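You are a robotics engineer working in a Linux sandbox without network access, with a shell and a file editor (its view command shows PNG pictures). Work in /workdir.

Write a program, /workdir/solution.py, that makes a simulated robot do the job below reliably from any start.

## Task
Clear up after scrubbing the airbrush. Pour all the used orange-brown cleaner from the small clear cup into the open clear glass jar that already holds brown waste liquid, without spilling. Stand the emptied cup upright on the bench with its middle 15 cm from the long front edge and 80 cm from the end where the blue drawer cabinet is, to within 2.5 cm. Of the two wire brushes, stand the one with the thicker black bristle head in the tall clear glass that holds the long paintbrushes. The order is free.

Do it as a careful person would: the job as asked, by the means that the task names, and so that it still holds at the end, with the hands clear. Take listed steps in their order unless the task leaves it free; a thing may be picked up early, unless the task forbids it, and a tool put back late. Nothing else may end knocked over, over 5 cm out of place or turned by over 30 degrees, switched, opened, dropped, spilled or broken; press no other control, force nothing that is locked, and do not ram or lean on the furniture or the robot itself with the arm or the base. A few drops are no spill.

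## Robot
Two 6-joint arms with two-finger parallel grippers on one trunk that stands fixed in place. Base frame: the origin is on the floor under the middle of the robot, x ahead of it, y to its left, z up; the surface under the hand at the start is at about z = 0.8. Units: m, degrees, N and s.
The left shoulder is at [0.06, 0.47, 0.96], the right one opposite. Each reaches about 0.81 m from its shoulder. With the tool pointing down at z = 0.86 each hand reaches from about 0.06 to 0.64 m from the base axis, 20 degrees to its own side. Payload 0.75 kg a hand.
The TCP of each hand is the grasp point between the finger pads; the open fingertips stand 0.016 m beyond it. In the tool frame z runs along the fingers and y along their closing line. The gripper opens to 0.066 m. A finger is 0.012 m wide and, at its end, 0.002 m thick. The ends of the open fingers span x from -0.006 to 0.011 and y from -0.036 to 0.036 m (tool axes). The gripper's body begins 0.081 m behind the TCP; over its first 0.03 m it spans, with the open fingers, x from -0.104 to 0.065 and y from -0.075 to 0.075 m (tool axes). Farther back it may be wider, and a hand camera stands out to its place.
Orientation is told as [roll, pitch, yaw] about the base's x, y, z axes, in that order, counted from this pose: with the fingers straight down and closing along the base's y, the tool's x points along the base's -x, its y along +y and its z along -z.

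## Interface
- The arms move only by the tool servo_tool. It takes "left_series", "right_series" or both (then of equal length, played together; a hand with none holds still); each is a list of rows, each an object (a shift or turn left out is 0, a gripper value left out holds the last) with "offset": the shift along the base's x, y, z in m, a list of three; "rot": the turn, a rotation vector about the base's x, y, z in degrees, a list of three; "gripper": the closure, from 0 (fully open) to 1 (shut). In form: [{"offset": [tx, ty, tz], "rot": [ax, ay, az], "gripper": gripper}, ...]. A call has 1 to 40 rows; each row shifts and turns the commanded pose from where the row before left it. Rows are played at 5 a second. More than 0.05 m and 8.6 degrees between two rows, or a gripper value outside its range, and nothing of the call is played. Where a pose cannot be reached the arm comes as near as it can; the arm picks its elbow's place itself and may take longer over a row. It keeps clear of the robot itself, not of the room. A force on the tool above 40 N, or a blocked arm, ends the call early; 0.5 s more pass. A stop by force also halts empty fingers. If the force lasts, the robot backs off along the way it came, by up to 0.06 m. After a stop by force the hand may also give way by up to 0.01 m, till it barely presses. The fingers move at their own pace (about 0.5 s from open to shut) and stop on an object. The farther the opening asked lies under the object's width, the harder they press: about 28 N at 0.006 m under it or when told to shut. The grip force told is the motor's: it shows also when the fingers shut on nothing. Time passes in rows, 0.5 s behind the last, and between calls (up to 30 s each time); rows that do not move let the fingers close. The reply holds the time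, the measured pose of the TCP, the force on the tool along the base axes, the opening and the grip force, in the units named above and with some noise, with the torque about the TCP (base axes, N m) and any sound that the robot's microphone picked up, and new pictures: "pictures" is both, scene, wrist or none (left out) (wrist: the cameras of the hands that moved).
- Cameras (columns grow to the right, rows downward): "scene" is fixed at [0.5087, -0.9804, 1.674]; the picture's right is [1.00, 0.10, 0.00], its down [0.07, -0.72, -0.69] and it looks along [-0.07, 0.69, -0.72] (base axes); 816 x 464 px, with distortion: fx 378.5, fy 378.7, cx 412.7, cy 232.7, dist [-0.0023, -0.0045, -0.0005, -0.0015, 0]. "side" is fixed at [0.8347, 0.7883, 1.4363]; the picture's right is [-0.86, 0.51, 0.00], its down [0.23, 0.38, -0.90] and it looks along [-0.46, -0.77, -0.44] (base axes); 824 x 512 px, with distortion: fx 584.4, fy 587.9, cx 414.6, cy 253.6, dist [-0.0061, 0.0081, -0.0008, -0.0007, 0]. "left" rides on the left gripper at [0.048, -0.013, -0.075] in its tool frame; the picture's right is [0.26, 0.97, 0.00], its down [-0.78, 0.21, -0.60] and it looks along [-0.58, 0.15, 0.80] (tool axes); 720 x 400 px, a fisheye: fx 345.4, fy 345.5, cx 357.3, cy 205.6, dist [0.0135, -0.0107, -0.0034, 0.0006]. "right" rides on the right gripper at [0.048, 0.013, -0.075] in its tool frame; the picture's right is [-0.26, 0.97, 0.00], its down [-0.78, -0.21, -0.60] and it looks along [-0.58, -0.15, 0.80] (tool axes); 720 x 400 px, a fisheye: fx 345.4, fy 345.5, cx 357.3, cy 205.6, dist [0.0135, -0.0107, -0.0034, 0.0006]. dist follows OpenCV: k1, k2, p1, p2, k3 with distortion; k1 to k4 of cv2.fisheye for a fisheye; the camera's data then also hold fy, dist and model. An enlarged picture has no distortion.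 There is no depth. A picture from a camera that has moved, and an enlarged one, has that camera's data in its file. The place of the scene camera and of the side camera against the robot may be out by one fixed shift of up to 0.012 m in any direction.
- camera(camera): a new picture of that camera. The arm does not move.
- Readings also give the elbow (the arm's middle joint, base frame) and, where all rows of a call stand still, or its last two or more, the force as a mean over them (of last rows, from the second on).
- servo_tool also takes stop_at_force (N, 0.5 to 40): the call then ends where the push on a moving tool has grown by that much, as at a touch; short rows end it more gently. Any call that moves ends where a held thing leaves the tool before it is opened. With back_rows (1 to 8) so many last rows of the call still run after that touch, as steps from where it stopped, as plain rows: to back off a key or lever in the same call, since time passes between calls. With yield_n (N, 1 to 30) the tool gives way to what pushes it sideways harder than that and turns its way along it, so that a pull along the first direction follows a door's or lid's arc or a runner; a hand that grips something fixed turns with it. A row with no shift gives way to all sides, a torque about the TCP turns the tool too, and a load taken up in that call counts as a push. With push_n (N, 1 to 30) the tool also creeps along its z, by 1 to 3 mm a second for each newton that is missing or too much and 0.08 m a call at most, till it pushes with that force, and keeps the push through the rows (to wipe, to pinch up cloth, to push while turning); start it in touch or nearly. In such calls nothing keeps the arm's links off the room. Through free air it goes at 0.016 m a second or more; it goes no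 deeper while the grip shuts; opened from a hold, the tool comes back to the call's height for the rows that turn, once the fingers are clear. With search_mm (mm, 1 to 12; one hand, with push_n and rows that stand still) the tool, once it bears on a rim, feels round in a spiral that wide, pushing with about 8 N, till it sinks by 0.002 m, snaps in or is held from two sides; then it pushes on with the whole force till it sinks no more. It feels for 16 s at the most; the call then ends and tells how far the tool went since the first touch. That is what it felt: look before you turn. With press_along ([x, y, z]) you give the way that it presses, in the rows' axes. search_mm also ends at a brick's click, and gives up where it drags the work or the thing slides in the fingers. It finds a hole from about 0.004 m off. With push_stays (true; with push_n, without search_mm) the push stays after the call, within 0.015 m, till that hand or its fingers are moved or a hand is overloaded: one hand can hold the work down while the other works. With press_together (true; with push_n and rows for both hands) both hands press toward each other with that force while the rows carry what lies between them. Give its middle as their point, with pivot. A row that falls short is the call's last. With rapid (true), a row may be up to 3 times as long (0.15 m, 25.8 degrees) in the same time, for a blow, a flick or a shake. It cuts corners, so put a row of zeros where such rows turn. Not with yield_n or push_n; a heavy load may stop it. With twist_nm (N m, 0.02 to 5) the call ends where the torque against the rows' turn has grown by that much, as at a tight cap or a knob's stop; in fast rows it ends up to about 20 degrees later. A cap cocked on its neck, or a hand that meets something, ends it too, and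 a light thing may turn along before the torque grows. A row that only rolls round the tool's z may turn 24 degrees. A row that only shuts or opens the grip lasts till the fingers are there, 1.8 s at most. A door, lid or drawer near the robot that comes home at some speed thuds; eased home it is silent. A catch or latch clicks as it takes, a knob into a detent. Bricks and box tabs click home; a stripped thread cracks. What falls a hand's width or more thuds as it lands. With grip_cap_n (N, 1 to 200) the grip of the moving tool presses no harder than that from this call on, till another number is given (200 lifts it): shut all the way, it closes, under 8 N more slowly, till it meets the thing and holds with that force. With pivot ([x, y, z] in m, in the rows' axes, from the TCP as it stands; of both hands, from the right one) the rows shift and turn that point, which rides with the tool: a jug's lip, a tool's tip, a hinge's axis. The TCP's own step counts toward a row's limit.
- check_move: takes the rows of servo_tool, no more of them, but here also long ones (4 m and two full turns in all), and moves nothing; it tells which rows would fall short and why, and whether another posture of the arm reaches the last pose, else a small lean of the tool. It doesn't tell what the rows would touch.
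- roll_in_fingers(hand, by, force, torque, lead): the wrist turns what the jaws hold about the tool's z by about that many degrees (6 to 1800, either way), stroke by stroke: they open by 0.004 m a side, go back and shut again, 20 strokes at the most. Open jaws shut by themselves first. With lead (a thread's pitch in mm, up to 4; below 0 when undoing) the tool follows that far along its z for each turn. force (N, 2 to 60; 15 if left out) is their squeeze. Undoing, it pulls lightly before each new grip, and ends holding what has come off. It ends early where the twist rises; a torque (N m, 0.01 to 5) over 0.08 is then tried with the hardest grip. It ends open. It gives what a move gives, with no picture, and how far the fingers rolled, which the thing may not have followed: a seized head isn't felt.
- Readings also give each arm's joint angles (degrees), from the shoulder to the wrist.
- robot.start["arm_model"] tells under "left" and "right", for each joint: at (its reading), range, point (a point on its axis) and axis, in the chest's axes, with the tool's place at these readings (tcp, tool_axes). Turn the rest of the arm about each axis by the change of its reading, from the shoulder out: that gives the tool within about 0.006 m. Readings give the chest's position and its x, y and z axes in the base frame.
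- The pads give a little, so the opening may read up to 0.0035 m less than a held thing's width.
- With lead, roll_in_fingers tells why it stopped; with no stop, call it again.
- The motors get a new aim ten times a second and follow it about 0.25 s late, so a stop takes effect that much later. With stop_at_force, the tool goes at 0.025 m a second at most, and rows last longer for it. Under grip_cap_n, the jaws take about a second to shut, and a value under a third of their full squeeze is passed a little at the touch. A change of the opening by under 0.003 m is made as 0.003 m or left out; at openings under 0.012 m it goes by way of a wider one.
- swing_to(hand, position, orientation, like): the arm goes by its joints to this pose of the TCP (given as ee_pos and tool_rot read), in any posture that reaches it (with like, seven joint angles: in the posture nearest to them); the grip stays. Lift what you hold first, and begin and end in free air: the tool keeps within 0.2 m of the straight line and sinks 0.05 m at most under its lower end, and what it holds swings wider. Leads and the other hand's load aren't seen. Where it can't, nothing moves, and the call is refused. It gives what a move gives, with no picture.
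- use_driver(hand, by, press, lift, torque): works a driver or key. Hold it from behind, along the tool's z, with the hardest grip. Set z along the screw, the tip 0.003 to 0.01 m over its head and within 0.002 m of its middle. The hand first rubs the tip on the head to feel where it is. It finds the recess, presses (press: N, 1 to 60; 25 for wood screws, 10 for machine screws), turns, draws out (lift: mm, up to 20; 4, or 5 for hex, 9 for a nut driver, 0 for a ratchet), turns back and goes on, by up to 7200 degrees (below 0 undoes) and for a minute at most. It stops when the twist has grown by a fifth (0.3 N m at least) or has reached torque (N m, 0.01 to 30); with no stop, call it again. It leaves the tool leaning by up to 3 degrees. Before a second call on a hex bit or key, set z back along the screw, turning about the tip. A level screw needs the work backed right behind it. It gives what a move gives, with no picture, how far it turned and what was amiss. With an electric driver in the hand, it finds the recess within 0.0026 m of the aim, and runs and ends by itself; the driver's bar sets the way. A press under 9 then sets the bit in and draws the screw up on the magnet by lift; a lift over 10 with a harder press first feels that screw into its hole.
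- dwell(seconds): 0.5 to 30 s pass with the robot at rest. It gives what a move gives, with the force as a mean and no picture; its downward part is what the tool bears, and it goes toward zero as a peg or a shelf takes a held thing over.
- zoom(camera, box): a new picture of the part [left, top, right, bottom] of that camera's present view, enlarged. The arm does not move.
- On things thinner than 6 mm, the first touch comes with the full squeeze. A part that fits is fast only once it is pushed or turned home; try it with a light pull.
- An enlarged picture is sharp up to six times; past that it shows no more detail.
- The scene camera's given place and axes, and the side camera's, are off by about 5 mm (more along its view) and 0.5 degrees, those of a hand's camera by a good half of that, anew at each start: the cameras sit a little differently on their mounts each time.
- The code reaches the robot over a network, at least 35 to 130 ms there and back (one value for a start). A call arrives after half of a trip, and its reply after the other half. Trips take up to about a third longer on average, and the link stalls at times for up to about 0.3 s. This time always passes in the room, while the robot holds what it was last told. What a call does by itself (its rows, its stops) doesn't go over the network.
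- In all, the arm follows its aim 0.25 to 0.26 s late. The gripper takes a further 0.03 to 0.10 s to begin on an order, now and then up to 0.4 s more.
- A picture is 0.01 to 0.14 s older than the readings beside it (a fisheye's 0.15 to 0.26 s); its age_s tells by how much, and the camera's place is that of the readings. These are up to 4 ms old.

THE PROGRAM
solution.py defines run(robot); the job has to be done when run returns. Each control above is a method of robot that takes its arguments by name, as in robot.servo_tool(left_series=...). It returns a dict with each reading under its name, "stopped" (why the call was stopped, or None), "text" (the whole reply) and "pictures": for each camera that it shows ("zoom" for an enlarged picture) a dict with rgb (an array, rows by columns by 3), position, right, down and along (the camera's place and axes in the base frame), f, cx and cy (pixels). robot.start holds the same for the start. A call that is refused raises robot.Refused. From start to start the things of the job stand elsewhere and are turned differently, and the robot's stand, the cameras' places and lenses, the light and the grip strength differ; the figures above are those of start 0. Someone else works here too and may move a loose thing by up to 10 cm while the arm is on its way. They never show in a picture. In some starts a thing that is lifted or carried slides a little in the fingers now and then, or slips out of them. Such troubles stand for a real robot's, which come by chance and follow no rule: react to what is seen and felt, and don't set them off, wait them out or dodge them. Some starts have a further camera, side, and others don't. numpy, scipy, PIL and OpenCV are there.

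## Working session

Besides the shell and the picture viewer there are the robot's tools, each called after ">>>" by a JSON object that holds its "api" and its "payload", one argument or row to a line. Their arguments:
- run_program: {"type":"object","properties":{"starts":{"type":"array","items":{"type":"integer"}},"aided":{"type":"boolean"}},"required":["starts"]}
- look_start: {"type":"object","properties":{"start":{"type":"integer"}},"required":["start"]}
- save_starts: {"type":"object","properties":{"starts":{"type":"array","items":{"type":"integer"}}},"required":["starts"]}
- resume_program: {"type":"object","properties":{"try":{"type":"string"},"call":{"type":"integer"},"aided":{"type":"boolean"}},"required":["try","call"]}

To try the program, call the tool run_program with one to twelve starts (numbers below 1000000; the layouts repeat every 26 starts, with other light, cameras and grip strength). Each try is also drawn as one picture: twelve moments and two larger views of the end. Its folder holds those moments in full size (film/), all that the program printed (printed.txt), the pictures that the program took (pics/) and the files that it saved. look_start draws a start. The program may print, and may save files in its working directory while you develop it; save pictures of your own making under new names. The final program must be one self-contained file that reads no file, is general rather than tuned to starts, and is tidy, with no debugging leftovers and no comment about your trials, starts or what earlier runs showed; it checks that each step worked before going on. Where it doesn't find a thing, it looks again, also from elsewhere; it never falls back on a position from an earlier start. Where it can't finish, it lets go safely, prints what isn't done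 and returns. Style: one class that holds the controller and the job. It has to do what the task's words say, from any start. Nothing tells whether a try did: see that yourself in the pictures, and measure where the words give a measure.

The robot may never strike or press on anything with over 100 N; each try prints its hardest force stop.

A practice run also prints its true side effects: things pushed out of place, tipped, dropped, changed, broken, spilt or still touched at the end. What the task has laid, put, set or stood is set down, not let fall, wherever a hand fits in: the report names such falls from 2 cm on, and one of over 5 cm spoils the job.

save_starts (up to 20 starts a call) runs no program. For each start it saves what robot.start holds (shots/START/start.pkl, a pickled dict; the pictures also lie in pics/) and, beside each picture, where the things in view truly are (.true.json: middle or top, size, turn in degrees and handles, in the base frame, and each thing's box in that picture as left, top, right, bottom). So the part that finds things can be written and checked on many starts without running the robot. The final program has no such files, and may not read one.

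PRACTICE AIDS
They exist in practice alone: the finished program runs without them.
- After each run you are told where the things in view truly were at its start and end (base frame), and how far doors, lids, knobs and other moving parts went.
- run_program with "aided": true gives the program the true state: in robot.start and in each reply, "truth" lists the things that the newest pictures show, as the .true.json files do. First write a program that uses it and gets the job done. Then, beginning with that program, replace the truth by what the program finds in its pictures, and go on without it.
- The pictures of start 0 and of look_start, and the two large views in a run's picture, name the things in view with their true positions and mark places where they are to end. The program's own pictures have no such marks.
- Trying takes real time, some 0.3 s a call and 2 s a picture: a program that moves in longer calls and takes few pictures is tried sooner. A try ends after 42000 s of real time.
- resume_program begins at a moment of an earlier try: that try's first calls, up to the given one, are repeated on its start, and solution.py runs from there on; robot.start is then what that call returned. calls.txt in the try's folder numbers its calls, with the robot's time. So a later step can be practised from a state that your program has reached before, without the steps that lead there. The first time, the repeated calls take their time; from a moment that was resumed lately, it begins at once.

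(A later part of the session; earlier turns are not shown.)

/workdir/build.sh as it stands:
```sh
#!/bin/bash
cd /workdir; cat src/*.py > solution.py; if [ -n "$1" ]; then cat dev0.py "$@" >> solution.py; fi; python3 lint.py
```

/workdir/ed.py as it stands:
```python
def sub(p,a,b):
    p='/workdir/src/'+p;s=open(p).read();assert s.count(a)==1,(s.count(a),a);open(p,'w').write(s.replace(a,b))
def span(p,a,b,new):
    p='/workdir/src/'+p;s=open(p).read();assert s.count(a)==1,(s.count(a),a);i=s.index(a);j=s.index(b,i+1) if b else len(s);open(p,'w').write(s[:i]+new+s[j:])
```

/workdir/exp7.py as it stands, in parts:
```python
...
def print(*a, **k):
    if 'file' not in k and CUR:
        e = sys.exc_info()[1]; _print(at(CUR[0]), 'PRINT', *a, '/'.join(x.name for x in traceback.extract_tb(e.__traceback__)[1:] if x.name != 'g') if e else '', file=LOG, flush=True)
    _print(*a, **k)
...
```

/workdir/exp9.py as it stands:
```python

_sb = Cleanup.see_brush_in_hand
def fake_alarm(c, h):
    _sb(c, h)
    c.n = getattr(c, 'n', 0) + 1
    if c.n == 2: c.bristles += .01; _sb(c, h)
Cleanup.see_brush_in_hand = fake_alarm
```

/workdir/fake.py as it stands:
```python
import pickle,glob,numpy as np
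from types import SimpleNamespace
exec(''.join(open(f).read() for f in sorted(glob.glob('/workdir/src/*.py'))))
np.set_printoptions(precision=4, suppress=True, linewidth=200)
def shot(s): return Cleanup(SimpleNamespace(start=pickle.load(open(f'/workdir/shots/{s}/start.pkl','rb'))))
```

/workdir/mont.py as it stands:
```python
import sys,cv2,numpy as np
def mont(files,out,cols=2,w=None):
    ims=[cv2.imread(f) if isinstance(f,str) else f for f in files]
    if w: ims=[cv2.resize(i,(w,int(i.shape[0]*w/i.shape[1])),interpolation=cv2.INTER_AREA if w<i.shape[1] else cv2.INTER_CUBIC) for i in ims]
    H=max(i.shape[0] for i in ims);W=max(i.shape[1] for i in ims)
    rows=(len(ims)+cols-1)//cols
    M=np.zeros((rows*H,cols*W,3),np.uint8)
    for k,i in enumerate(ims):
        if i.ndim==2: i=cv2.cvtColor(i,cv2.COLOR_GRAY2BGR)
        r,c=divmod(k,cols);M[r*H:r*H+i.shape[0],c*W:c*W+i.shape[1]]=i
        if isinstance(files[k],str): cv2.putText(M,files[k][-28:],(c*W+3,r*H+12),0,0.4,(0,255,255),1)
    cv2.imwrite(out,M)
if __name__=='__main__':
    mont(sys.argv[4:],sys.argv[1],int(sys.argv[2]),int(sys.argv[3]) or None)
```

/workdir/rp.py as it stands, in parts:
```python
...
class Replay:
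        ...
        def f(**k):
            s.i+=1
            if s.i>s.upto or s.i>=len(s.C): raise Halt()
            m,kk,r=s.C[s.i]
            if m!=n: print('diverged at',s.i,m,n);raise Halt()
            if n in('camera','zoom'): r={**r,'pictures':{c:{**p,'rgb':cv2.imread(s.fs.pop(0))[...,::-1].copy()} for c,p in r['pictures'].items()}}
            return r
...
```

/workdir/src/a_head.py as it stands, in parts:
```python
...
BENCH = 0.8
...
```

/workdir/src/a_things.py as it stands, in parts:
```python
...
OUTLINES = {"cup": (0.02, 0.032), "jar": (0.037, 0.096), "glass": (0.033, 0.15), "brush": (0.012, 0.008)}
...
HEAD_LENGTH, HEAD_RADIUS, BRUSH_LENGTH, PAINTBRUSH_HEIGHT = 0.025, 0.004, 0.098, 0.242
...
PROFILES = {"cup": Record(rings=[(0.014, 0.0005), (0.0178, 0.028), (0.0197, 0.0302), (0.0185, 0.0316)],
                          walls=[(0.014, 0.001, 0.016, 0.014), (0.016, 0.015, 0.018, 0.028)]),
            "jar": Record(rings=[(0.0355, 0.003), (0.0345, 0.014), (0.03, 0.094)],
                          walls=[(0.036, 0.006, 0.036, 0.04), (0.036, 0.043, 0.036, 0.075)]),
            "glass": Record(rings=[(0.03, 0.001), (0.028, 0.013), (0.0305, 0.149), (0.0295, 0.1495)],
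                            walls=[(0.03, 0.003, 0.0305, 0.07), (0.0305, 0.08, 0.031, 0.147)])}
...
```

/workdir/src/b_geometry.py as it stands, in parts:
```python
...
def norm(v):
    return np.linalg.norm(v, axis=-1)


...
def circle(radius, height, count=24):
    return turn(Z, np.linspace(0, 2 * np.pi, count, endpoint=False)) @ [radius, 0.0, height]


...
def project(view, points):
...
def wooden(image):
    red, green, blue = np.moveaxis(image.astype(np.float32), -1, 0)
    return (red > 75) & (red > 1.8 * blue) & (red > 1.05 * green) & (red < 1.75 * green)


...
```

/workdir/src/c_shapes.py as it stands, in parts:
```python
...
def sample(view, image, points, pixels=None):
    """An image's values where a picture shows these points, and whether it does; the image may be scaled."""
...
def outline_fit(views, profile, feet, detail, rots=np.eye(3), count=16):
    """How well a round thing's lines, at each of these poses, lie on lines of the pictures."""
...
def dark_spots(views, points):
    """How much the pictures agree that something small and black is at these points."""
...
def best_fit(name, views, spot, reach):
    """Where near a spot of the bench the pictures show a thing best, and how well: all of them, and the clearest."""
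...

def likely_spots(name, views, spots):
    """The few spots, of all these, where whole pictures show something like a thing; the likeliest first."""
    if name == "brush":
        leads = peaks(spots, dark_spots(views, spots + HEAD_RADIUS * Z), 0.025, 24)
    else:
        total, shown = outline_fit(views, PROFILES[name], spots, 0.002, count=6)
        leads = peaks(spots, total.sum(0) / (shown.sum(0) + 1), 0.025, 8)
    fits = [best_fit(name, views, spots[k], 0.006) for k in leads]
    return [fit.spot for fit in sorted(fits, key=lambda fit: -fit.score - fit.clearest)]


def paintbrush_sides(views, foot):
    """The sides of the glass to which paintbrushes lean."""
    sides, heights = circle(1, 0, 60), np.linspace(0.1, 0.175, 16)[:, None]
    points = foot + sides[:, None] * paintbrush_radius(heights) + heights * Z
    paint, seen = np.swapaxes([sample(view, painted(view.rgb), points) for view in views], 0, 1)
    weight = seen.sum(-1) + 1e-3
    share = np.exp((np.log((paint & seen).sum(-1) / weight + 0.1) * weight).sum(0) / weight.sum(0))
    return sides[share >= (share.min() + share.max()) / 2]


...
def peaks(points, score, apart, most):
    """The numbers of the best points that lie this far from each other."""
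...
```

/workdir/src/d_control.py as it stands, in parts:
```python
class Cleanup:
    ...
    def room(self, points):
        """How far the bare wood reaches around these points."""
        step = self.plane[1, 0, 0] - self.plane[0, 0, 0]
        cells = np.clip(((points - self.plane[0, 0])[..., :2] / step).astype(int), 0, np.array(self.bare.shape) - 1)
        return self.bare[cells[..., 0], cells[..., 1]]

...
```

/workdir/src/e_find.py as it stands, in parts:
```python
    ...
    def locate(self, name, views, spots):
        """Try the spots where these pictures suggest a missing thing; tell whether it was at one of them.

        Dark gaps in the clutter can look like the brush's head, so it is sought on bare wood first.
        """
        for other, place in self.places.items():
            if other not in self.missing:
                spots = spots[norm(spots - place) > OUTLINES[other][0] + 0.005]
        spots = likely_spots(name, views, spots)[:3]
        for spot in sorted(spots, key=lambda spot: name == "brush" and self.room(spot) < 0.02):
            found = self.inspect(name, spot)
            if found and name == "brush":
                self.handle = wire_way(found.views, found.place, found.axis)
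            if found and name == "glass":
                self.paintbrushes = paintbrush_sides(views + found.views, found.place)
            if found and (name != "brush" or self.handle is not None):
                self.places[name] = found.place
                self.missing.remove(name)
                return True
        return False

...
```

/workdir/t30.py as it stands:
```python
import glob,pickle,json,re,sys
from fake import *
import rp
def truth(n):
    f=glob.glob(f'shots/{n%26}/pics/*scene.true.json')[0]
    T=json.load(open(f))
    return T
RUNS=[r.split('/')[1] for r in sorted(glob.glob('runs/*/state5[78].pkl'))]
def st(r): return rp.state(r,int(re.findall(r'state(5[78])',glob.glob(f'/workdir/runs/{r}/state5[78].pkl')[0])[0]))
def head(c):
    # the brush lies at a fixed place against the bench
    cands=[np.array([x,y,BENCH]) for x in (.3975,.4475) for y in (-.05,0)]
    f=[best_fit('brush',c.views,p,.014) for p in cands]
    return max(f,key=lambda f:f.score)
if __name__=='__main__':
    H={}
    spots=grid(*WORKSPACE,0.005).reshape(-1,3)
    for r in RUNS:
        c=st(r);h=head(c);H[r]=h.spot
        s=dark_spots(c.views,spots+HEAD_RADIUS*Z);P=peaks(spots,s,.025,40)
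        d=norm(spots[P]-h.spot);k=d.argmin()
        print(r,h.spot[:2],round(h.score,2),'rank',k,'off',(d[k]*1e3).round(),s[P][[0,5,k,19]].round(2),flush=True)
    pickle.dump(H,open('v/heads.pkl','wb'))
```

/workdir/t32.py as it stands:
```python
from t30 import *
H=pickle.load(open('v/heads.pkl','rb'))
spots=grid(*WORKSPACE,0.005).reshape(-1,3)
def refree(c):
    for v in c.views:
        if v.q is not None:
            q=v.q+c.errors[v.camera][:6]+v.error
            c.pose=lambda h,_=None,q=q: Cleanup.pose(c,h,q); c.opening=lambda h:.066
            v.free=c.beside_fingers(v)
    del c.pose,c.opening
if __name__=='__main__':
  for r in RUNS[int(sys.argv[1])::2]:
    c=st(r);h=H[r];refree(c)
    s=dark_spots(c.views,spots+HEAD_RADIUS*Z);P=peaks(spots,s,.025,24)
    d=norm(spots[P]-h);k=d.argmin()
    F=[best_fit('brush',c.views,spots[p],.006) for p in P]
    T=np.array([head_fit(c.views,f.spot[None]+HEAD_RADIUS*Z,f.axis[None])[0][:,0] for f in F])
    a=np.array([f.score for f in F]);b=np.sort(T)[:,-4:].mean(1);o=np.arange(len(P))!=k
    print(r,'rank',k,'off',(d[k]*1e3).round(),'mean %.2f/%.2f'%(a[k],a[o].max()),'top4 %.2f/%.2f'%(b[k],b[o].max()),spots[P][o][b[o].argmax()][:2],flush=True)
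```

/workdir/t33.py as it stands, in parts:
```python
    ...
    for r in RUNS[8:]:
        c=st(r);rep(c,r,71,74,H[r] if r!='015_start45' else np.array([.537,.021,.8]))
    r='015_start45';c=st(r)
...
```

```bash
cd /workdir && grep -h "likely jar" runs/01[45]*/log.txt | cut -c1-130; grep -h "likely glass" runs/01[45]*/log.txt | cut -c1-130;  grep -h "likely cup" runs/01[45]*/log.txt | cut -c1-130; cat > t31.py <<'E'
from t30 import *
from mont import mont
ims=[]
for r,p in (('015_start46',(.749,-.464)),('015_start46',(.433,-.155)),('015_start45',(.383,-.232)),('015_start46',(.526,-.487))):
    c=st(r);f=best_fit('jar',c.views,np.r_[p,BENCH],.006);h=f.spot
    t,s=outline_fit(c.views,PROFILES['jar'],h[None],.0006)
    for k in np.argsort(-t[:,0])[:6]:
        v=c.views[k];u,w=project(v,h+.045*Z);n=int(.15*v.focal[0]/norm(h-v.place))
        im=cv2.resize(cv2.getRectSubPix(v.rgb[...,::-1].copy(),(n,n),(float(u),float(w))),(240,240),interpolation=cv2.INTER_CUBIC)
        cv2.putText(im,f'{v.camera[:2]} {t[k,0]:.2f} {s[k,0]:.2f}',(2,12),0,.45,(0,255,0),1);ims.append(im)
mont(ims,'v/a.png',6)
E
python3 t31.py
```

```text
[58 t92] likely jar 18 [ 424. -259.] 0.70 | 18 [ 755. -470.] 0.55 | 18 [ 529. -495.] 0.42 | 18 [504. 129.] 0.34 | 18 [501. 108.] 0
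[58 t92] likely jar 18 [ 468. -267.] 0.72 | 18 [ 577. -443.] 0.37 | 18 [796. 120.] 0.33 | 18 [ 796. -416.] 0.39 | 18 [381. 137.] 0
[58 t90] likely jar 18 [ 429. -275.] 0.68 | 18 [ 756. -463.] 0.45 | 18 [ 531. -490.] 0.38 | 18 [749.  74.] 0.34 | 18 [240. 142.] 0
[58 t92] likely jar 18 [ 354. -246.] 0.65 | 18 [ 757. -426.] 0.55 | 18 [ 531. -447.] 0.35 | 18 [755. 118.] 0.34 | 18 [461.  39.] 0
[58 t92] likely jar 18 [ 464. -290.] 0.67 | 18 [ 796. -415.] 0.51 | 18 [ 571. -440.] 0.37 | 18 [781. 126.] 0.30 | 18 [ 726. -450.]
[58 t92] likely jar 18 [ 494. -324.] 0.59 | 18 [ 580. -439.] 0.34 | 18 [796. 130.] 0.34 | 18 [630. 406.] 0.27 | 18 [ 796. -409.] 0
[58 t89] likely jar 18 [ 306. -213.] 0.73 | 18 [ 762. -409.] 0.55 | 18 [ 536. -433.] 0.44 | 18 [754. 136.] 0.35 | 18 [727. 138.] 0
[58 t90] likely jar 18 [ 507. -326.] 0.60 | 18 [ 572. -439.] 0.37 | 18 [ 796. -416.] 0.50 | 18 [644. 347.] 0.28 | 18 [793. 127.] 0
[58 t91] likely jar 18 [ 383. -232.] 0.58 | 18 [ 747. -466.] 0.51 | 18 [ 520. -491.] 0.38 | 18 [744.  75.] 0.32 | 18 [ 789. -214.]
[58 t90] likely jar 18 [ 433. -154.] 0.61 | 18 [ 751. -464.] 0.61 | 18 [ 526. -487.] 0.38 | 18 [745.  76.] 0.30 | 18 [ 792. -213.]
[58 t92] likely jar 18 [ 443. -326.] 0.56 | 18 [ 581. -432.] 0.33 | 18 [426.  71.] 0.24 | 18 [451.  33.] 0.25 | 18 [789. 132.] 0.2
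[58 t90] likely jar 18 [ 393. -240.] 0.72 | 18 [ 575. -442.] 0.38 | 18 [ 205. -388.] 0.31 | 18 [639. 398.] 0.28 | 18 [ 206. -432.]
[62 t92] likely glass 18 [444. 111.] 0.42 | 18 [ 750. -464.] 0.30 | 18 [ 531. -492.] 0.26 | 18 [ 783. -219.] 0.25 | 18 [750.  80.]
[62 t92] likely glass 18 [373. 137.] 0.51 | 18 [ 577. -441.] 0.24 | 18 [ 796. -427.] 0.25 | 18 [311. 140.] 0.16 | 18 [337. 185.] 0
[62 t90] likely glass 18 [309. 137.] 0.54 | 18 [ 755. -464.] 0.29 | 18 [749.  84.] 0.25 | 18 [ 530. -489.] 0.23 | 18 [245. 145.] 0
[62 t92] likely glass 18 [398.  68.] 0.49 | 18 [ 751. -424.] 0.32 | 18 [755. 126.] 0.22 | 18 [459.  58.] 0.22 | 18 [ 786. -175.] 0
[62 t92] likely glass 18 [373. 182.] 0.47 | 18 [ 792. -418.] 0.32 | 18 [ 571. -438.] 0.30 | 18 [789. 135.] 0.23 | 18 [ 733. -439.]
[62 t92] likely glass 18 [370. 178.] 0.42 | 18 [ 585. -438.] 0.23 | 18 [ 796. -413.] 0.26 | 18 [ 715. -488.] 0.19 | 18 [656. 346.]
[62 t89] likely glass 18 [431. 179.] 0.45 | 18 [ 759. -416.] 0.35 | 18 [ 785. -158.] 0.23 | 18 [ 533. -435.] 0.25 | 18 [512. 365.]
[62 t90] likely glass 18 [500. 148.] 0.42 | 18 [ 796. -409.] 0.33 | 18 [792. 136.] 0.22 | 18 [ 577. -441.] 0.23 | 18 [552. 179.] 0
[62 t91] likely glass 18 [399.  34.] 0.38 | 18 [ 742. -461.] 0.30 | 18 [ 518. -488.] 0.24 | 18 [459.  35.] 0.21 | 18 [742.  86.] 0
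[62 t90] likely glass 18 [384.  43.] 0.40 | 18 [ 743. -463.] 0.36 | 18 [ 522. -489.] 0.26 | 18 [743.  85.] 0.25 | 18 [ 792. -210.]
[62 t92] likely glass 18 [367.  77.] 0.53 | 18 [430.  77.] 0.20 | 18 [ 584. -432.] 0.23 | 18 [306.  78.] 0.21 | 18 [447.  30.] 0.2
[62 t90] likely glass 18 [431. 138.] 0.45 | 18 [ 796. -419.] 0.34 | 18 [ 576. -443.] 0.22 | 18 [641. 395.] 0.22 | 18 [562. 345.] 0
[66 t92] likely cup 18 [ 617. -157.] 0.59 | 18 [768. 189.] 0.48 | 18 [ 727. -253.] 0.35 | 18 [762. -80.] 0.32 | 18 [749.  14.] 0.3
[66 t92] likely cup 18 [ 664. -107.] 0.66 | 18 [ 792. -551.] 0.34 | 18 [ 774. -204.] 0.32 | 18 [231.  84.] 0.29 | 18 [782. 124.] 0
[66 t90] likely cup 18 [ 618. -152.] 0.66 | 18 [765. 193.] 0.53 | 18 [749.  18.] 0.34 | 18 [ 728. -247.] 0.34 | 18 [ 778. -256.] 0
[66 t92] likely cup 18 [ 621. -110.] 0.58 | 18 [772. 236.] 0.49 | 18 [767. -33.] 0.35 | 18 [755.  61.] 0.30 | 18 [ 512. -447.] 0.3
[66 t92] likely cup 18 [ 657. -103.] 0.64 | 18 [778. 128.] 0.26 | 18 [ 766. -198.] 0.34 | 18 [ 777. -539.] 0.32 | 18 [789.  69.] 0
[66 t92] likely cup 18 [ 664. -101.] 0.64 | 18 [ 775. -196.] 0.35 | 18 [783. 131.] 0.23 | 18 [226. -83.] 0.30 | 18 [ 227. -134.] 0
[66 t89] likely cup 18 [621. -95.] 0.61 | 18 [769. 254.] 0.49 | 18 [764. -16.] 0.36 | 18 [ 783. -195.] 0.32 | 18 [ 732. -191.] 0.3
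[66 t90] likely cup 18 [ 659. -103.] 0.62 | 18 [ 770. -199.] 0.33 | 18 [792.  71.] 0.30 | 18 [ 780. -423.] 0.27 | 18 [770.  23.] 0
[66 t91] likely cup 18 [ 611. -152.] 0.63 | 18 [760. 194.] 0.43 | 18 [ 718. -249.] 0.39 | 18 [754. -75.] 0.32 | 18 [728.  84.] 0.2
[66 t90] likely cup 18 [ 613. -151.] 0.63 | 18 [760. 193.] 0.43 | 18 [ 770. -255.] 0.34 | 18 [ 741. -599.] 0.33 | 18 [ 721. -246.]
[66 t92] likely cup 18 [665. -95.] 0.63 | 18 [622. 486.] 0.32 | 18 [ 773. -191.] 0.32 | 18 [222. 405.] 0.27 | 18 [ 791. -541.] 0.3
[66 t90] likely cup 18 [ 667. -107.] 0.63 | 18 [ 789. -546.] 0.33 | 18 [ 774. -204.] 0.34 | 18 [ 793. -564.] 0.29 | 18 [640. 472.]
```

View /workdir/v/a.png

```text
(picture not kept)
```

```bash
cd /workdir && cat > t35.py <<'E'
from t32 import *
def brown(views,pts):
    w,seen=np.swapaxes([sample(v,v.rgb,pts) and (wooden(sample(v,v.rgb,pts)[0]),sample(v,v.rgb,pts)[1]) for v in views],0,1)
    return (w&seen).sum()/(seen.sum()+1)
for r in RUNS[int(sys.argv[1])::2]:
    c=st(r);o=[]
    for n in('jar','glass','cup'):
        L=likely_spots(n,c.views,spots)[:3]
        o.append(n+' '+' '.join('%.2f/%.2f'%((lambda f:f.score+f.clearest)(best_fit(n,c.views,p,.002)),brown(c.views,p+circle(OUTLINES[n][0]/2,.014))) for p in L))
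    print(r[9:],' | '.join(o),flush=True)
E
export OMP_NUM_THREADS=1; python3 t35.py 0 > v/o0.txt & python3 t35.py 1 > v/o1.txt; wait; sort -n v/o0.txt v/o1.txt
```

```text
Still running in the background as job /tmp/bash_jobs.1000/469b76c90194 (pid 8459).
```

```bash
cat /tmp/bash_jobs.1000/469b76c90194/stdout /tmp/bash_jobs.1000/469b76c90194/stderr
```

```text
1 jar 1.32/0.95 0.97/0.22 0.75/0.02 | glass 0.96/0.88 0.57/0.22 0.53/0.96 | cup 1.19/0.48 0.65/0.09 0.56/0.08
4 jar 1.45/0.83 0.95/0.31 0.79/0.05 | glass 1.01/0.80 0.63/0.85 0.57/0.30 | cup 1.37/1.00 1.06/0.00 0.78/0.14
5 jar 1.17/0.97 0.97/0.16 0.69/0.00 | glass 0.91/0.85 0.56/0.14 0.45/0.90 | cup 1.27/0.94 0.72/0.09 0.60/0.07
7 jar 1.08/0.90 1.03/0.17 0.73/0.04 | glass 0.78/0.89 0.63/0.19 0.50/0.74 | cup 1.24/0.95 0.67/0.11 0.58/0.00
8 jar 1.37/0.90 0.86/0.45 0.77/0.05 | glass 1.04/0.91 0.62/0.92 0.56/0.42 | cup 1.33/0.99 1.05/0.00 0.77/0.04
9 jar 1.33/0.98 0.77/0.00 0.70/0.03 | glass 0.99/0.83 0.56/0.97 0.50/0.00 | cup 1.30/0.99 0.63/0.08 0.55/0.08
10 jar 1.38/0.94 0.96/0.27 0.74/0.04 | glass 0.99/0.92 0.65/0.27 0.56/0.95 | cup 1.23/0.73 0.75/0.11 0.66/0.00
16 jar 1.38/0.97 1.05/0.92 0.76/0.08 | glass 1.02/0.93 0.63/0.92 0.57/0.98 | cup 1.09/0.89 0.97/0.05 0.72/0.41
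37 jar 1.37/0.93 1.05/0.59 0.85/0.10 | glass 0.84/0.87 0.59/0.93 0.57/0.55 | cup 1.22/0.78 1.00/0.00 0.71/0.10
38 jar 1.26/0.98 0.94/0.19 0.73/0.01 | glass 0.93/0.86 0.60/0.98 0.58/0.19 | cup 1.28/1.00 0.68/0.04 0.68/0.00
40 jar 1.15/0.99 0.99/0.12 0.69/0.08 | glass 0.85/0.86 0.58/0.99 0.58/0.09 | cup 1.29/0.99 0.69/0.05 0.55/0.16
41 jar 1.41/1.00 1.01/0.74 0.82/0.00 | glass 0.95/0.78 0.67/0.72 0.57/1.00 | cup 1.21/0.89 1.03/0.00 0.76/0.06
44 jar 1.19/0.87 0.94/0.36 0.75/0.18 | glass 0.88/0.85 0.60/0.37 0.53/0.88 | cup 1.25/0.89 0.70/0.06 0.62/0.05
45 jar 1.15/0.94 0.95/0.36 0.71/0.07 | glass 0.75/0.84 0.56/0.38 0.50/0.31 | cup 1.27/1.00 0.90/0.00 0.75/0.09
46 jar 1.23/0.88 1.09/0.49 0.72/0.06 | glass 0.79/0.90 0.64/0.45 0.50/0.02 | cup 1.27/0.99 0.88/0.00 0.76/0.12
47 jar 1.15/0.95 0.68/0.04 0.66/0.02 | glass 1.04/0.87 0.58/0.96 0.52/0.00 | cup 1.28/0.97 0.74/0.06 0.65/0.00
50 jar 1.35/0.98 0.78/0.01 0.66/0.10 | glass 0.96/0.85 0.63/0.21 0.56/0.98 | cup 1.24/0.91 0.74/0.09 0.67/0.16
53 jar 1.43/0.96 0.92/0.29 0.79/0.01 | glass 1.00/0.88 0.58/0.96 0.50/0.28 | cup 1.30/1.00 0.66/0.15 0.64/0.07
60 jar 1.31/0.91 0.84/0.48 0.75/0.04 | glass 0.96/0.91 0.55/0.91 0.55/0.47 | cup 1.30/1.00 1.06/0.00 0.71/0.02
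68 jar 1.30/0.95 1.01/0.62 0.67/0.03 | glass 0.98/0.85 0.56/0.60 0.56/0.96 | cup 1.17/0.97 1.01/0.00 0.72/0.17
```

```bash
cd /workdir && python3 - <<'E'
from ed import *
span('c_shapes.py','def likely_spots(','def paintbrush_sides','''def brown_share(views, points):
    """How much of what the pictures show at these points is brown."""
    colours = np.vstack([rgb[seen] for rgb, seen in (sample(view, view.rgb, points) for view in views)])
    return np.sum(wooden(colours) & (colours[:, 0] > 1.2 * colours[:, 1])) / (len(colours) + 1)


def likely_spots(name, views, spots):
    """The few spots, of all these, where whole pictures show something like a thing; the likeliest first.

    Brown speaks for a spot: the liquid or the wood under a clear thing, and the wood around the brush's head.
    """
    if name == "brush":
        leads, ring = peaks(spots, dark_spots(views, spots + HEAD_RADIUS * Z), 0.025, 24), circle(0.022, 0)
    else:
        total, shown = outline_fit(views, PROFILES[name], spots, 0.002, count=6)
        leads, ring = peaks(spots, total.sum(0) / (shown.sum(0) + 1), 0.025, 5), circle(OUTLINES[name][0] / 2, 0.014)
    fits = [best_fit(name, views, spots[k], 0.006) for k in leads]
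    fits.sort(key=lambda fit: -fit.score - fit.clearest - 0.5 * brown_share(views, fit.spot + ring))
    return [fit.spot for fit in fits[:3]]


''')
sub('e_find.py','''        spots = likely_spots(name, views, spots)[:3]
        for spot in sorted(spots, key=lambda spot: name == "brush" and self.room(spot) < 0.02):
''','''        for spot in likely_spots(name, views, spots):
''')
sub('e_find.py','''tell whether it was at one of them.

        Dark gaps in the clutter can look like the brush's head, so it is sought on bare wood first.
        """''','''tell whether it was at one of them."""''')
E
cat > t35.py <<'E'
from t32 import *
for r in sys.argv[1:]:
    c=st(r);o=[];refree(c)
    for n in('jar','glass','cup','brush'):
        L=likely_spots(n,c.views,spots)[:2];ring=circle(0.022, 0) if n=='brush' else circle(OUTLINES[n][0]/2,.014)
        o.append(n+' '+' '.join('%.2f/%.2f'%((lambda f:f.score+f.clearest)(best_fit(n,c.views,p,.002)),brown_share(c.views,p+ring)) for p in L))
    print(r[9:],' | '.join(o),flush=True)
E
sed -i '/^def run(robot)/,$d' dev0.py
export OMP_NUM_THREADS=1; python3 t35.py 015_start46 009_start16 009_start1 > v/o0.txt & python3 t35.py 015_start45 009_start7 014_start68 > v/o1.txt; wait; sort -n v/o0.txt v/o1.txt; ./build.sh exp7.py exp9.py
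```

```text
1 jar 1.32/0.95 1.00/0.15 | glass 0.95/0.88 0.51/0.94 | cup 1.19/0.47 0.65/0.09 | brush 1.51/0.97 1.22/0.61
7 jar 1.08/0.90 1.06/0.03 | glass 0.77/0.89 0.47/0.90 | cup 1.24/0.94 0.51/0.82 | brush 1.53/0.99 1.37/0.61
16 jar 1.38/0.95 1.07/0.37 | glass 1.03/0.93 0.57/0.96 | cup 1.09/0.60 0.97/0.05 | brush 1.26/0.83 0.99/0.79
45 jar 1.15/0.94 0.95/0.05 | glass 0.75/0.84 0.44/0.95 | cup 1.27/0.98 0.90/0.00 | brush 1.24/0.86 1.09/0.63
46 jar 1.23/0.88 1.10/0.06 | glass 0.77/0.89 0.64/0.05 | cup 1.27/0.98 0.88/0.00 | brush 1.25/0.92 1.22/0.59
68 jar 1.30/0.95 1.03/0.03 | glass 0.99/0.85 0.56/0.96 | cup 1.17/0.96 1.01/0.00 | brush 1.35/0.84 1.07/0.71
```

>>> {"api": "run_program", "payload": {
  "starts": [45,46]
}}

```text
start 45: the program ran to its end; ended at 490 s after 324 calls; force stops 0; side effects: none; picture: runs/017_start45/film.png
truly, at the start (base frame, m): small plastic cup middle [0.617, -0.152, 0.816], turned -90.0 degrees; waste jar middle [0.389, -0.233, 0.847], turned 179.0 degrees; front bench strip top [0.33, -0.15, 0.8], turned -90.0 degrees; big cleaning brush middle [0.362, -0.05, 0.804], turned -90.0 degrees; tall glass middle [0.404, 0.032, 0.875], turned -20.0 degrees; art brush middle [0.425, 0.031, 0.926], turned -2.0 degrees; spray trigger middle [0.625, 0.45, 0.897], slid to -0.0 (shut 0.0, open 0.003); art brush middle [0.396, 0.05, 0.924], turned 74.0 degrees; art brush middle [0.423, 0.043, 0.926], turned 30.0 degrees; art brush middle [0.409, 0.054, 0.926], turned 78.0 degrees; whole airbrush middle [0.614, 0.45, 0.877], turned -90.0 degrees; air hose middle [0.595, 0.448, 0.813]; airbrush stand middle [0.625, 0.46, 0.846], turned -90.0 degrees; regulator knob middle [0.791, 0.4, 0.984], turned to 0.0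 degrees (shut 0.0, open 280.0); compressor power key middle [0.786, 0.531, 0.965], slid to -0.0 (shut 0.0, open 0.002); airbrush handle middle [0.557, -0.076, 0.806], turned -6.0 degrees
truly, at the end (base frame, m): small plastic cup middle [0.34, -0.149, 0.816], turned -144.0 degrees; waste jar middle [0.389, -0.233, 0.847], turned 179.0 degrees; front bench strip top [0.33, -0.15, 0.8], turned -90.0 degrees; big cleaning brush middle [0.4, 0.028, 0.855], turned -112.0 degrees; tall glass middle [0.404, 0.032, 0.875], turned -20.0 degrees; waste jar cap middle [0.53, -0.49, 0.806], turned -90.0 degrees; spray trigger middle [0.625, 0.45, 0.897], slid to -0.0 (shut 0.0, open 0.003); whole airbrush middle [0.614, 0.45, 0.877], turned -90.0 degrees; air hose middle [0.595, 0.448, 0.813]
truly, parts that move: spray trigger slides from 0 (shut) to 3 (open) mm: -0 at the start, -0 to -0 on the way, -0 at the end; regulator knob turns from 0 (shut) to 280 (open) degrees: 0 at the start, 0 to 0 on the way, 0 at the end; compressor power key slides from 0 (shut) to 2 (open) mm: -0 at the start, -0 to -0 on the way, -0 at the end; pliers handle turns from 0 (shut) to 28 (open) degrees: -0 at the start, -0 to -0 on the way, -0 at the end; turntable plate turns from 0 (shut) to 360 (open) degrees: 0 at the start, 0 to 0 on the way, 0 at the end; drain lever turns from 0 (shut) to 90 (open) degrees: -0 at the start, -0 to -0 on the way, -0 at the end
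Trouble: the brush has slid in the fingers.
The job is done.

start 46: the program ran to its end; ended at 499 s after 335 calls; force stops 0; side effects: none; picture: runs/017_start46/film.png
truly, at the start (base frame, m): small plastic cup middle [0.617, -0.152, 0.816], turned -90.0 degrees; waste jar middle [0.437, -0.155, 0.847], turned -57.0 degrees; front bench strip top [0.33, -0.15, 0.8], turned -90.0 degrees; big cleaning brush middle [0.362, -0.05, 0.804], turned -90.0 degrees; tall glass middle [0.386, 0.043, 0.875], turned 145.0 degrees; art brush middle [0.376, 0.023, 0.926], turned -118.0 degrees; art brush middle [0.389, 0.023, 0.924], turned -121.0 degrees; art brush middle [0.365, 0.037, 0.926], turned -166.0 degrees; spray trigger middle [0.625, 0.45, 0.897], slid to -0.0 (shut 0.0, open 0.003); art brush middle [0.366, 0.049, 0.926], turned 163.0 degrees; whole airbrush middle [0.615, 0.45, 0.877], turned -90.0 degrees; air hose middle [0.595, 0.447, 0.813]; airbrush stand middle [0.625, 0.46, 0.846], turned -90.0 degrees; regulator knob middle [0.791, 0.4, 0.984], turned to 0.0 degrees (shut 0.0, open 280.0); compressor power key middle [0.786, 0.531, 0.965], slid to -0.0 (shut 0.0, open 0.002); airbrush handle middle [0.557, -0.076, 0.806], turned -6.0 degrees
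truly, at the end (base frame, m): small plastic cup middle [0.342, -0.147, 0.816], turned -89.0 degrees; waste jar middle [0.437, -0.155, 0.847], turned -57.0 degrees; front bench strip top [0.33, -0.15, 0.8], turned -90.0 degrees; big cleaning brush middle [0.388, 0.045, 0.855], turned -155.0 degrees; tall glass middle [0.386, 0.043, 0.875], turned 145.0 degrees; waste jar cap middle [0.53, -0.49, 0.806], turned -90.0 degrees; whole airbrush middle [0.615, 0.45, 0.877], turned -90.0 degrees; air hose middle [0.595, 0.447, 0.813]
truly, parts that move: spray trigger slides from 0 (shut) to 3 (open) mm: -0 at the start, -0 to -0 on the way, -0 at the end; regulator knob turns from 0 (shut) to 280 (open) degrees: 0 at the start, 0 to 0 on the way, 0 at the end; compressor power key slides from 0 (shut) to 2 (open) mm: -0 at the start, -0 to -0 on the way, -0 at the end; pliers handle turns from 0 (shut) to 28 (open) degrees: -0 at the start, -0 to -0 on the way, -0 at the end; turntable plate turns from 0 (shut) to 360 (open) degrees: 0 at the start, 0 to 0 on the way, 0 at the end; drain lever turns from 0 (shut) to 90 (open) degrees: -0 at the start, -0 to -0 on the way, -0 at the end; soft side of the wash bottle slides from 0 (shut) to 5 (open) mm: -0 at the start, -0 to -0 on the way, -0 at the end
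Trouble: the brush has slid in the fingers.
The job is done.
```

```bash
cd /workdir
cp -r src src_017; for s in 45 46; do grep -v "^  err" runs/017_start$s/log.txt | sed 's/\. / /g;s/  */ /g' | cut -c1-170 | grep -v "examine \(jar\|cup\) right"; done
```

```text
[58 t92] likely jar 18 [ 382 -232.] 0.60 | 18 [ 746 -467.] 0.52 | 18 [ 520 -491.] 0.40 | 18 [745 76.] 0.32 | 18 [581 354.] 0.27
[62 t92] examine jar None [ 382 -232.] -> [ 384 -231.] : sc [ 382 -240.] 0.26 | ri [ 385 -230.] 0.63 | le [ 383 -230.] 0.56 | si [ 383 -231.] 0.61
[62 t92] likely glass 18 [399 33.] 0.39 | 18 [ 744 -462.] 0.31 | 18 [ 517 -491.] 0.26 | 18 [460 34.] 0.22 | 18 [461 -17.] 0.21
[66 t92] examine glass None [399 33.] -> [401 34.] : sc [400 31.] 0.19 | ri [403 37.] 0.45 | le [400 35.] 0.56 | si [400 32.] 0.51
 sides [-18 -12 -6 0 6 12 18 24 30 36 42 48 78 84 90 102 108 114 120 288 318 324 330 336]
[66 t92] likely cup 18 [ 610 -152.] 0.63 | 18 [761 193.] 0.43 | 18 [ 719 -249.] 0.39 | 18 [ 769 -256.] 0.31 | 18 [754 -76.] 0.32
[70 t92] examine cup None [ 610 -152.] -> [ 612 -153.] : sc [ 610 -155.] 0.54 | ri [ 615 -151.] 0.52 | le [ 612 -150.] 0.61 | si [ 611 -152.] 0.57
[70 t92] likely brush 18 [390 -49.] 0.51 | 18 [ 634 -281.] 0.50 | 18 [682 293.] 0.50 | 18 [538 21.] 0.51 | 18 [ 496 -471.] 0.47
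[74 t92] examine brush None [390 -49.] -> [393 -47.] : sc [398 -53.] 0.17 | ri [393 -47.] 0.77 | le [391 -44.] 0.53 | si [398 -53.] 0.33
 wire 178
[89 t178] examine brush right [393 -47.] -> [391 -48.] : sc [391 -49.] 0.79 | ri [391 -48.] 0.78 | le [391 -45.] 0.46 | si [399 -53.] 0.34
 wire 179
[94 t180] examine brush right [391 -48.] -> [392 -49.] : sc [391 -53.] 0.50 | ri [392 -49.] 0.76 | le [391 -44.] 0.45 | si [397 -46.] 0.35
 wire 177
[99 t190] bristles 5.6 w 0.0075
[100 t193] seized right brush w 0.0075
[106 t206] release right w 0.0075
[113 t213] examine brush right [ 320 -390.] -> [ 320 -385.] : sc [ 321 -385.] 0.71 | ri [ 319 -385.] 0.79 | le [ 323 -384.] 0.83 | si [ 321 -385.] 0.86
 wire 116
[129 t236] examine brush right [ 320 -385.] -> [ 320 -385.] : sc [ 325 -385.] 0.49 | ri [ 319 -385.] 0.88 | le [ 322 -385.] 0.83 | si [ 322 -387.] 0.88
 wire 117
[134 t239] examine brush right [ 320 -385.] -> [ 320 -385.] : sc [ 332 -400.] 0.24 | ri [ 319 -385.] 0.89 | le [ 322 -384.] 0.82 | si [ 321 -386.] 0.88
 wire 117
[139 t249] bristles 7.6 w 0.0075
[140 t251] seized right brush w 0.0075
[146 t254] examine glass right [401 34.] -> [400 32.] : sc [400 31.] 0.55 | le [401 32.] 0.57 | si [399 34.] 0.51
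[155 t268] examine glass right [400 32.] -> [400 32.] : sc [400 32.] 0.55 | le [402 32.] 0.58 | si [400 32.] 0.54
[156 t268] bristles 7.7 w 0.0075
[161 t274] examine glass right [400 32.] -> [400 31.] : sc [400 31.] 0.56 | le [402 31.] 0.58 | si [400 31.] 0.55
[162 t274] bristles 7.7 w 0.0075
[163 t274] bristles 7.7 w 0.0075
[165 t276] bristles 7.9 w 0.0075
[166 t278] PRINT Trouble: the brush has slid in the fingers stand_brush/fake_alarm/see_brush_in_hand
[172 t296] release right w 0.0075
[179 t302] examine brush right [260 0.] -> [258 5.] : sc [258 5.] 0.67 | ri [257 5.] 0.78 | le [259 7.] 0.79 | si [258 3.] 0.86
 wire 117
[191 t312] examine brush right [258 5.] -> [256 7.] : sc [272 14.] 0.27 | ri [256 8.] 0.88 | le [259 7.] 0.79 | si [258 4.] 0.88
 wire 117
[196 t315] examine brush right [256 7.] -> [257 7.] : sc [249 23.] 0.52 | ri [256 8.] 0.88 | le [259 7.] 0.78 | si [259 4.] 0.87
 wire 117
[201 t326] bristles 6.9 w 0.0075
[202 t328] seized right brush w 0.0075
[208 t331] examine glass right [400 31.] -> [400 31.] : sc [400 31.] 0.55 | le [401 32.] 0.57 | si [400 30.] 0.53
[216 t342] examine glass right [400 31.] -> [400 31.] : sc [400 31.] 0.55 | le [402 31.] 0.57 | si [400 31.] 0.53
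[217 t342] bristles 7.1 w 0.0075
[222 t348] examine glass right [400 31.] -> [400 31.] : sc [400 31.] 0.56 | le [402 32.] 0.58 | si [400 30.] 0.54
[223 t348] bristles 7.4 w 0.0075
[231 t360] release right w 0.0075
[240 t373] in glass {'scene': np.float64(0.72), 'right': np.float64(0.52), 'left': np.float64(0.58), 'side': np.float64(0.57)} {'yaw': 0, 'tilt': 0, 'centre': array([0., 
[267 t408] seized right cup w 0.0355
[268 t408] cup in hand [ 2 1 0 40 1.] 0.47 floor 0.08 w 0.0355
[279 t419] cup in hand [ 3 1 -1 40 1.] 0.53 floor 0.21 w 0.0355
[295 t440] cup in hand [ 3 1 -1 40 1.] 0.67 floor 0.83 w 0.0355
[305 t457] cup in hand [ 3 1 -1 40 0.] 0.67 floor 0.82 w 0.0355
[308 t463] release right w 0.0355
[324 t490] PRINT The job is done 
real 600.6376535892487 cpu 110.919593243 MB 460.808 goal [ 0.335 -0.1471 0.8 ]
[58 t89] likely jar 18 [ 433 -155.] 0.61 | 18 [ 750 -464.] 0.62 | 18 [ 526 -488.] 0.38 | 18 [745 75.] 0.30 | 18 [ 794 -213.] 0.30
[62 t89] examine jar None [ 433 -155.] -> [ 433 -155.] : sc [ 433 -155.] 0.67 | ri [ 434 -153.] 0.69 | le [ 438 -159.] 0.32 | si [ 434 -155.] 0.65
[62 t89] likely glass 18 [384 44.] 0.38 | 18 [ 742 -464.] 0.37 | 18 [ 522 -487.] 0.27 | 18 [ 791 -211.] 0.26 | 18 [744 84.] 0.26
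[66 t89] examine glass None [384 44.] -> [384 43.] : sc [382 45.] 0.56 | ri [384 44.] 0.49 | le [385 41.] 0.51 | si [383 40.] 0.32
 sides [144 150 156 162 168 174 180 186 192 198 204 234 240 246 264 270 276 282]
[66 t89] likely cup 18 [ 613 -152.] 0.62 | 18 [761 192.] 0.43 | 18 [ 721 -248.] 0.40 | 18 [ 769 -254.] 0.34 | 18 [ 742 -597.] 0.35
[70 t89] examine cup None [ 613 -152.] -> [ 614 -153.] : sc [ 611 -152.] 0.55 | ri [ 614 -152.] 0.54 | le [ 618 -157.] 0.61 | si [ 614 -152.] 0.59
[70 t89] likely brush 18 [393 -49.] 0.60 | 18 [ 635 -279.] 0.55 | 18 [539 22.] 0.52 | 18 [ 748 -305.] 0.42 | 18 [678 267.] 0.43
[74 t89] examine brush None [393 -49.] -> [393 -50.] : sc [391 -48.] 0.72 | ri [393 -50.] 0.75 | le [404 -45.] 0.33 | si [393 -52.] 0.73
 wire 178
[89 t176] examine brush right [393 -50.] -> [393 -50.] : sc [391 -49.] 0.73 | ri [394 -49.] 0.77 | le [395 -39.] 0.27 | si [393 -53.] 0.74
 wire 178
[94 t178] examine brush right [393 -50.] -> [393 -49.] : sc [391 -48.] 0.71 | ri [394 -49.] 0.78 | le [394 -38.] 0.26 | si [399 -45.] 0.34
 wire 177
[100 t189] bristles 3.3 w 0.0077
[101 t191] seized right brush w 0.0077
[109 t206] release right w 0.0077
[116 t213] examine brush right [320 180.] -> [317 177.] : sc [319 175.] 0.24 | ri [317 177.] 0.73 | le [317 177.] 0.74 | si [317 172.] 0.79
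 wire -139
[133 t239] examine brush left [317 177.] -> [317 177.] : sc [302 178.] 0.12 | ri [317 181.] 0.75 | le [317 177.] 0.89 | si [318 173.] 0.77
 wire -140
[138 t242] examine brush left [317 177.] -> [318 177.] : sc [320 167.] 0.09 | ri [317 180.] 0.75 | le [318 177.] 0.89 | si [318 173.] 0.73
 wire -140
[143 t251] bristles 6.4 w 0.0077
[144 t253] seized left brush w 0.0077
[150 t256] examine glass left [384 43.] -> [383 43.] : sc [382 44.] 0.48 | ri [384 47.] 0.47 | si [384 41.] 0.50
[161 t277] examine glass left [383 43.] -> [384 43.] : sc [384 44.] 0.38 | ri [384 45.] 0.46 | si [384 40.] 0.47
[162 t277] bristles 5.4 w 0.0077
[167 t283] examine glass left [384 43.] -> [383 43.] : sc [383 43.] 0.32 | ri [383 46.] 0.48 | si [384 41.] 0.48
[168 t283] bristles 5.6 w 0.0077
[169 t283] bristles 5.6 w 0.0077
[171 t284] bristles 5.4 w 0.0077
[172 t286] PRINT Trouble: the brush has slid in the fingers stand_brush/fake_alarm/see_brush_in_hand
[178 t302] release left w 0.0077
[185 t308] examine brush left [320 210.] -> [322 214.] : sc [319 214.] 0.75 | ri [323 218.] 0.79 | le [322 215.] 0.78 | si [322 210.] 0.82
 wire 57
[197 t318] examine brush left [322 214.] -> [322 214.] : sc [320 214.] 0.75 | ri [323 219.] 0.83 | le [321 214.] 0.85 | si [323 210.] 0.82
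 wire 56
[202 t321] examine brush left [322 214.] -> [321 214.] : sc [320 214.] 0.70 | ri [322 217.] 0.74 | le [321 214.] 0.86 | si [322 210.] 0.79
 wire 58
[208 t331] bristles 5.8 w 0.0077
[209 t334] seized left brush w 0.0077
[215 t336] examine glass left [383 43.] -> [383 43.] : sc [381 43.] 0.37 | ri [384 47.] 0.46 | si [384 41.] 0.49
[224 t350] examine glass left [383 43.] -> [384 44.] : sc [383 44.] 0.44 | ri [384 46.] 0.47 | si [384 41.] 0.48
[225 t350] bristles 5.6 w 0.0077
[230 t356] examine glass left [384 44.] -> [384 43.] : sc [383 44.] 0.34 | ri [384 46.] 0.47 | si [384 41.] 0.48
[231 t356] bristles 5.6 w 0.0077
[237 t366] release left w 0.0077
[252 t385] in glass {'scene': np.float64(0.11), 'right': np.float64(0.26), 'left': np.float64(0.84), 'side': np.float64(0.28)} {'yaw': 0, 'tilt': 0, 'centre': array([0., 
[283 t426] seized right cup w 0.0366
[284 t426] cup in hand [ 3 1 2 40 8.] 0.53 floor 0.22 w 0.0366
[295 t437] cup in hand [ 2 1 3 40 9.] 0.50 floor 0.17 w 0.0366
[310 t457] cup in hand [ 2 1 2 40 8.] 0.69 floor 0.82 w 0.0366
[316 t467] cup in hand [ 3 0 2 40 8.] 0.79 floor 0.89 w 0.0366
[319 t472] release right w 0.0366
[335 t499] PRINT The job is done 
real 626.450662612915 cpu 111.774880106 MB 445.188 goal [ 0.3379 -0.1479 0.8 ]
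```

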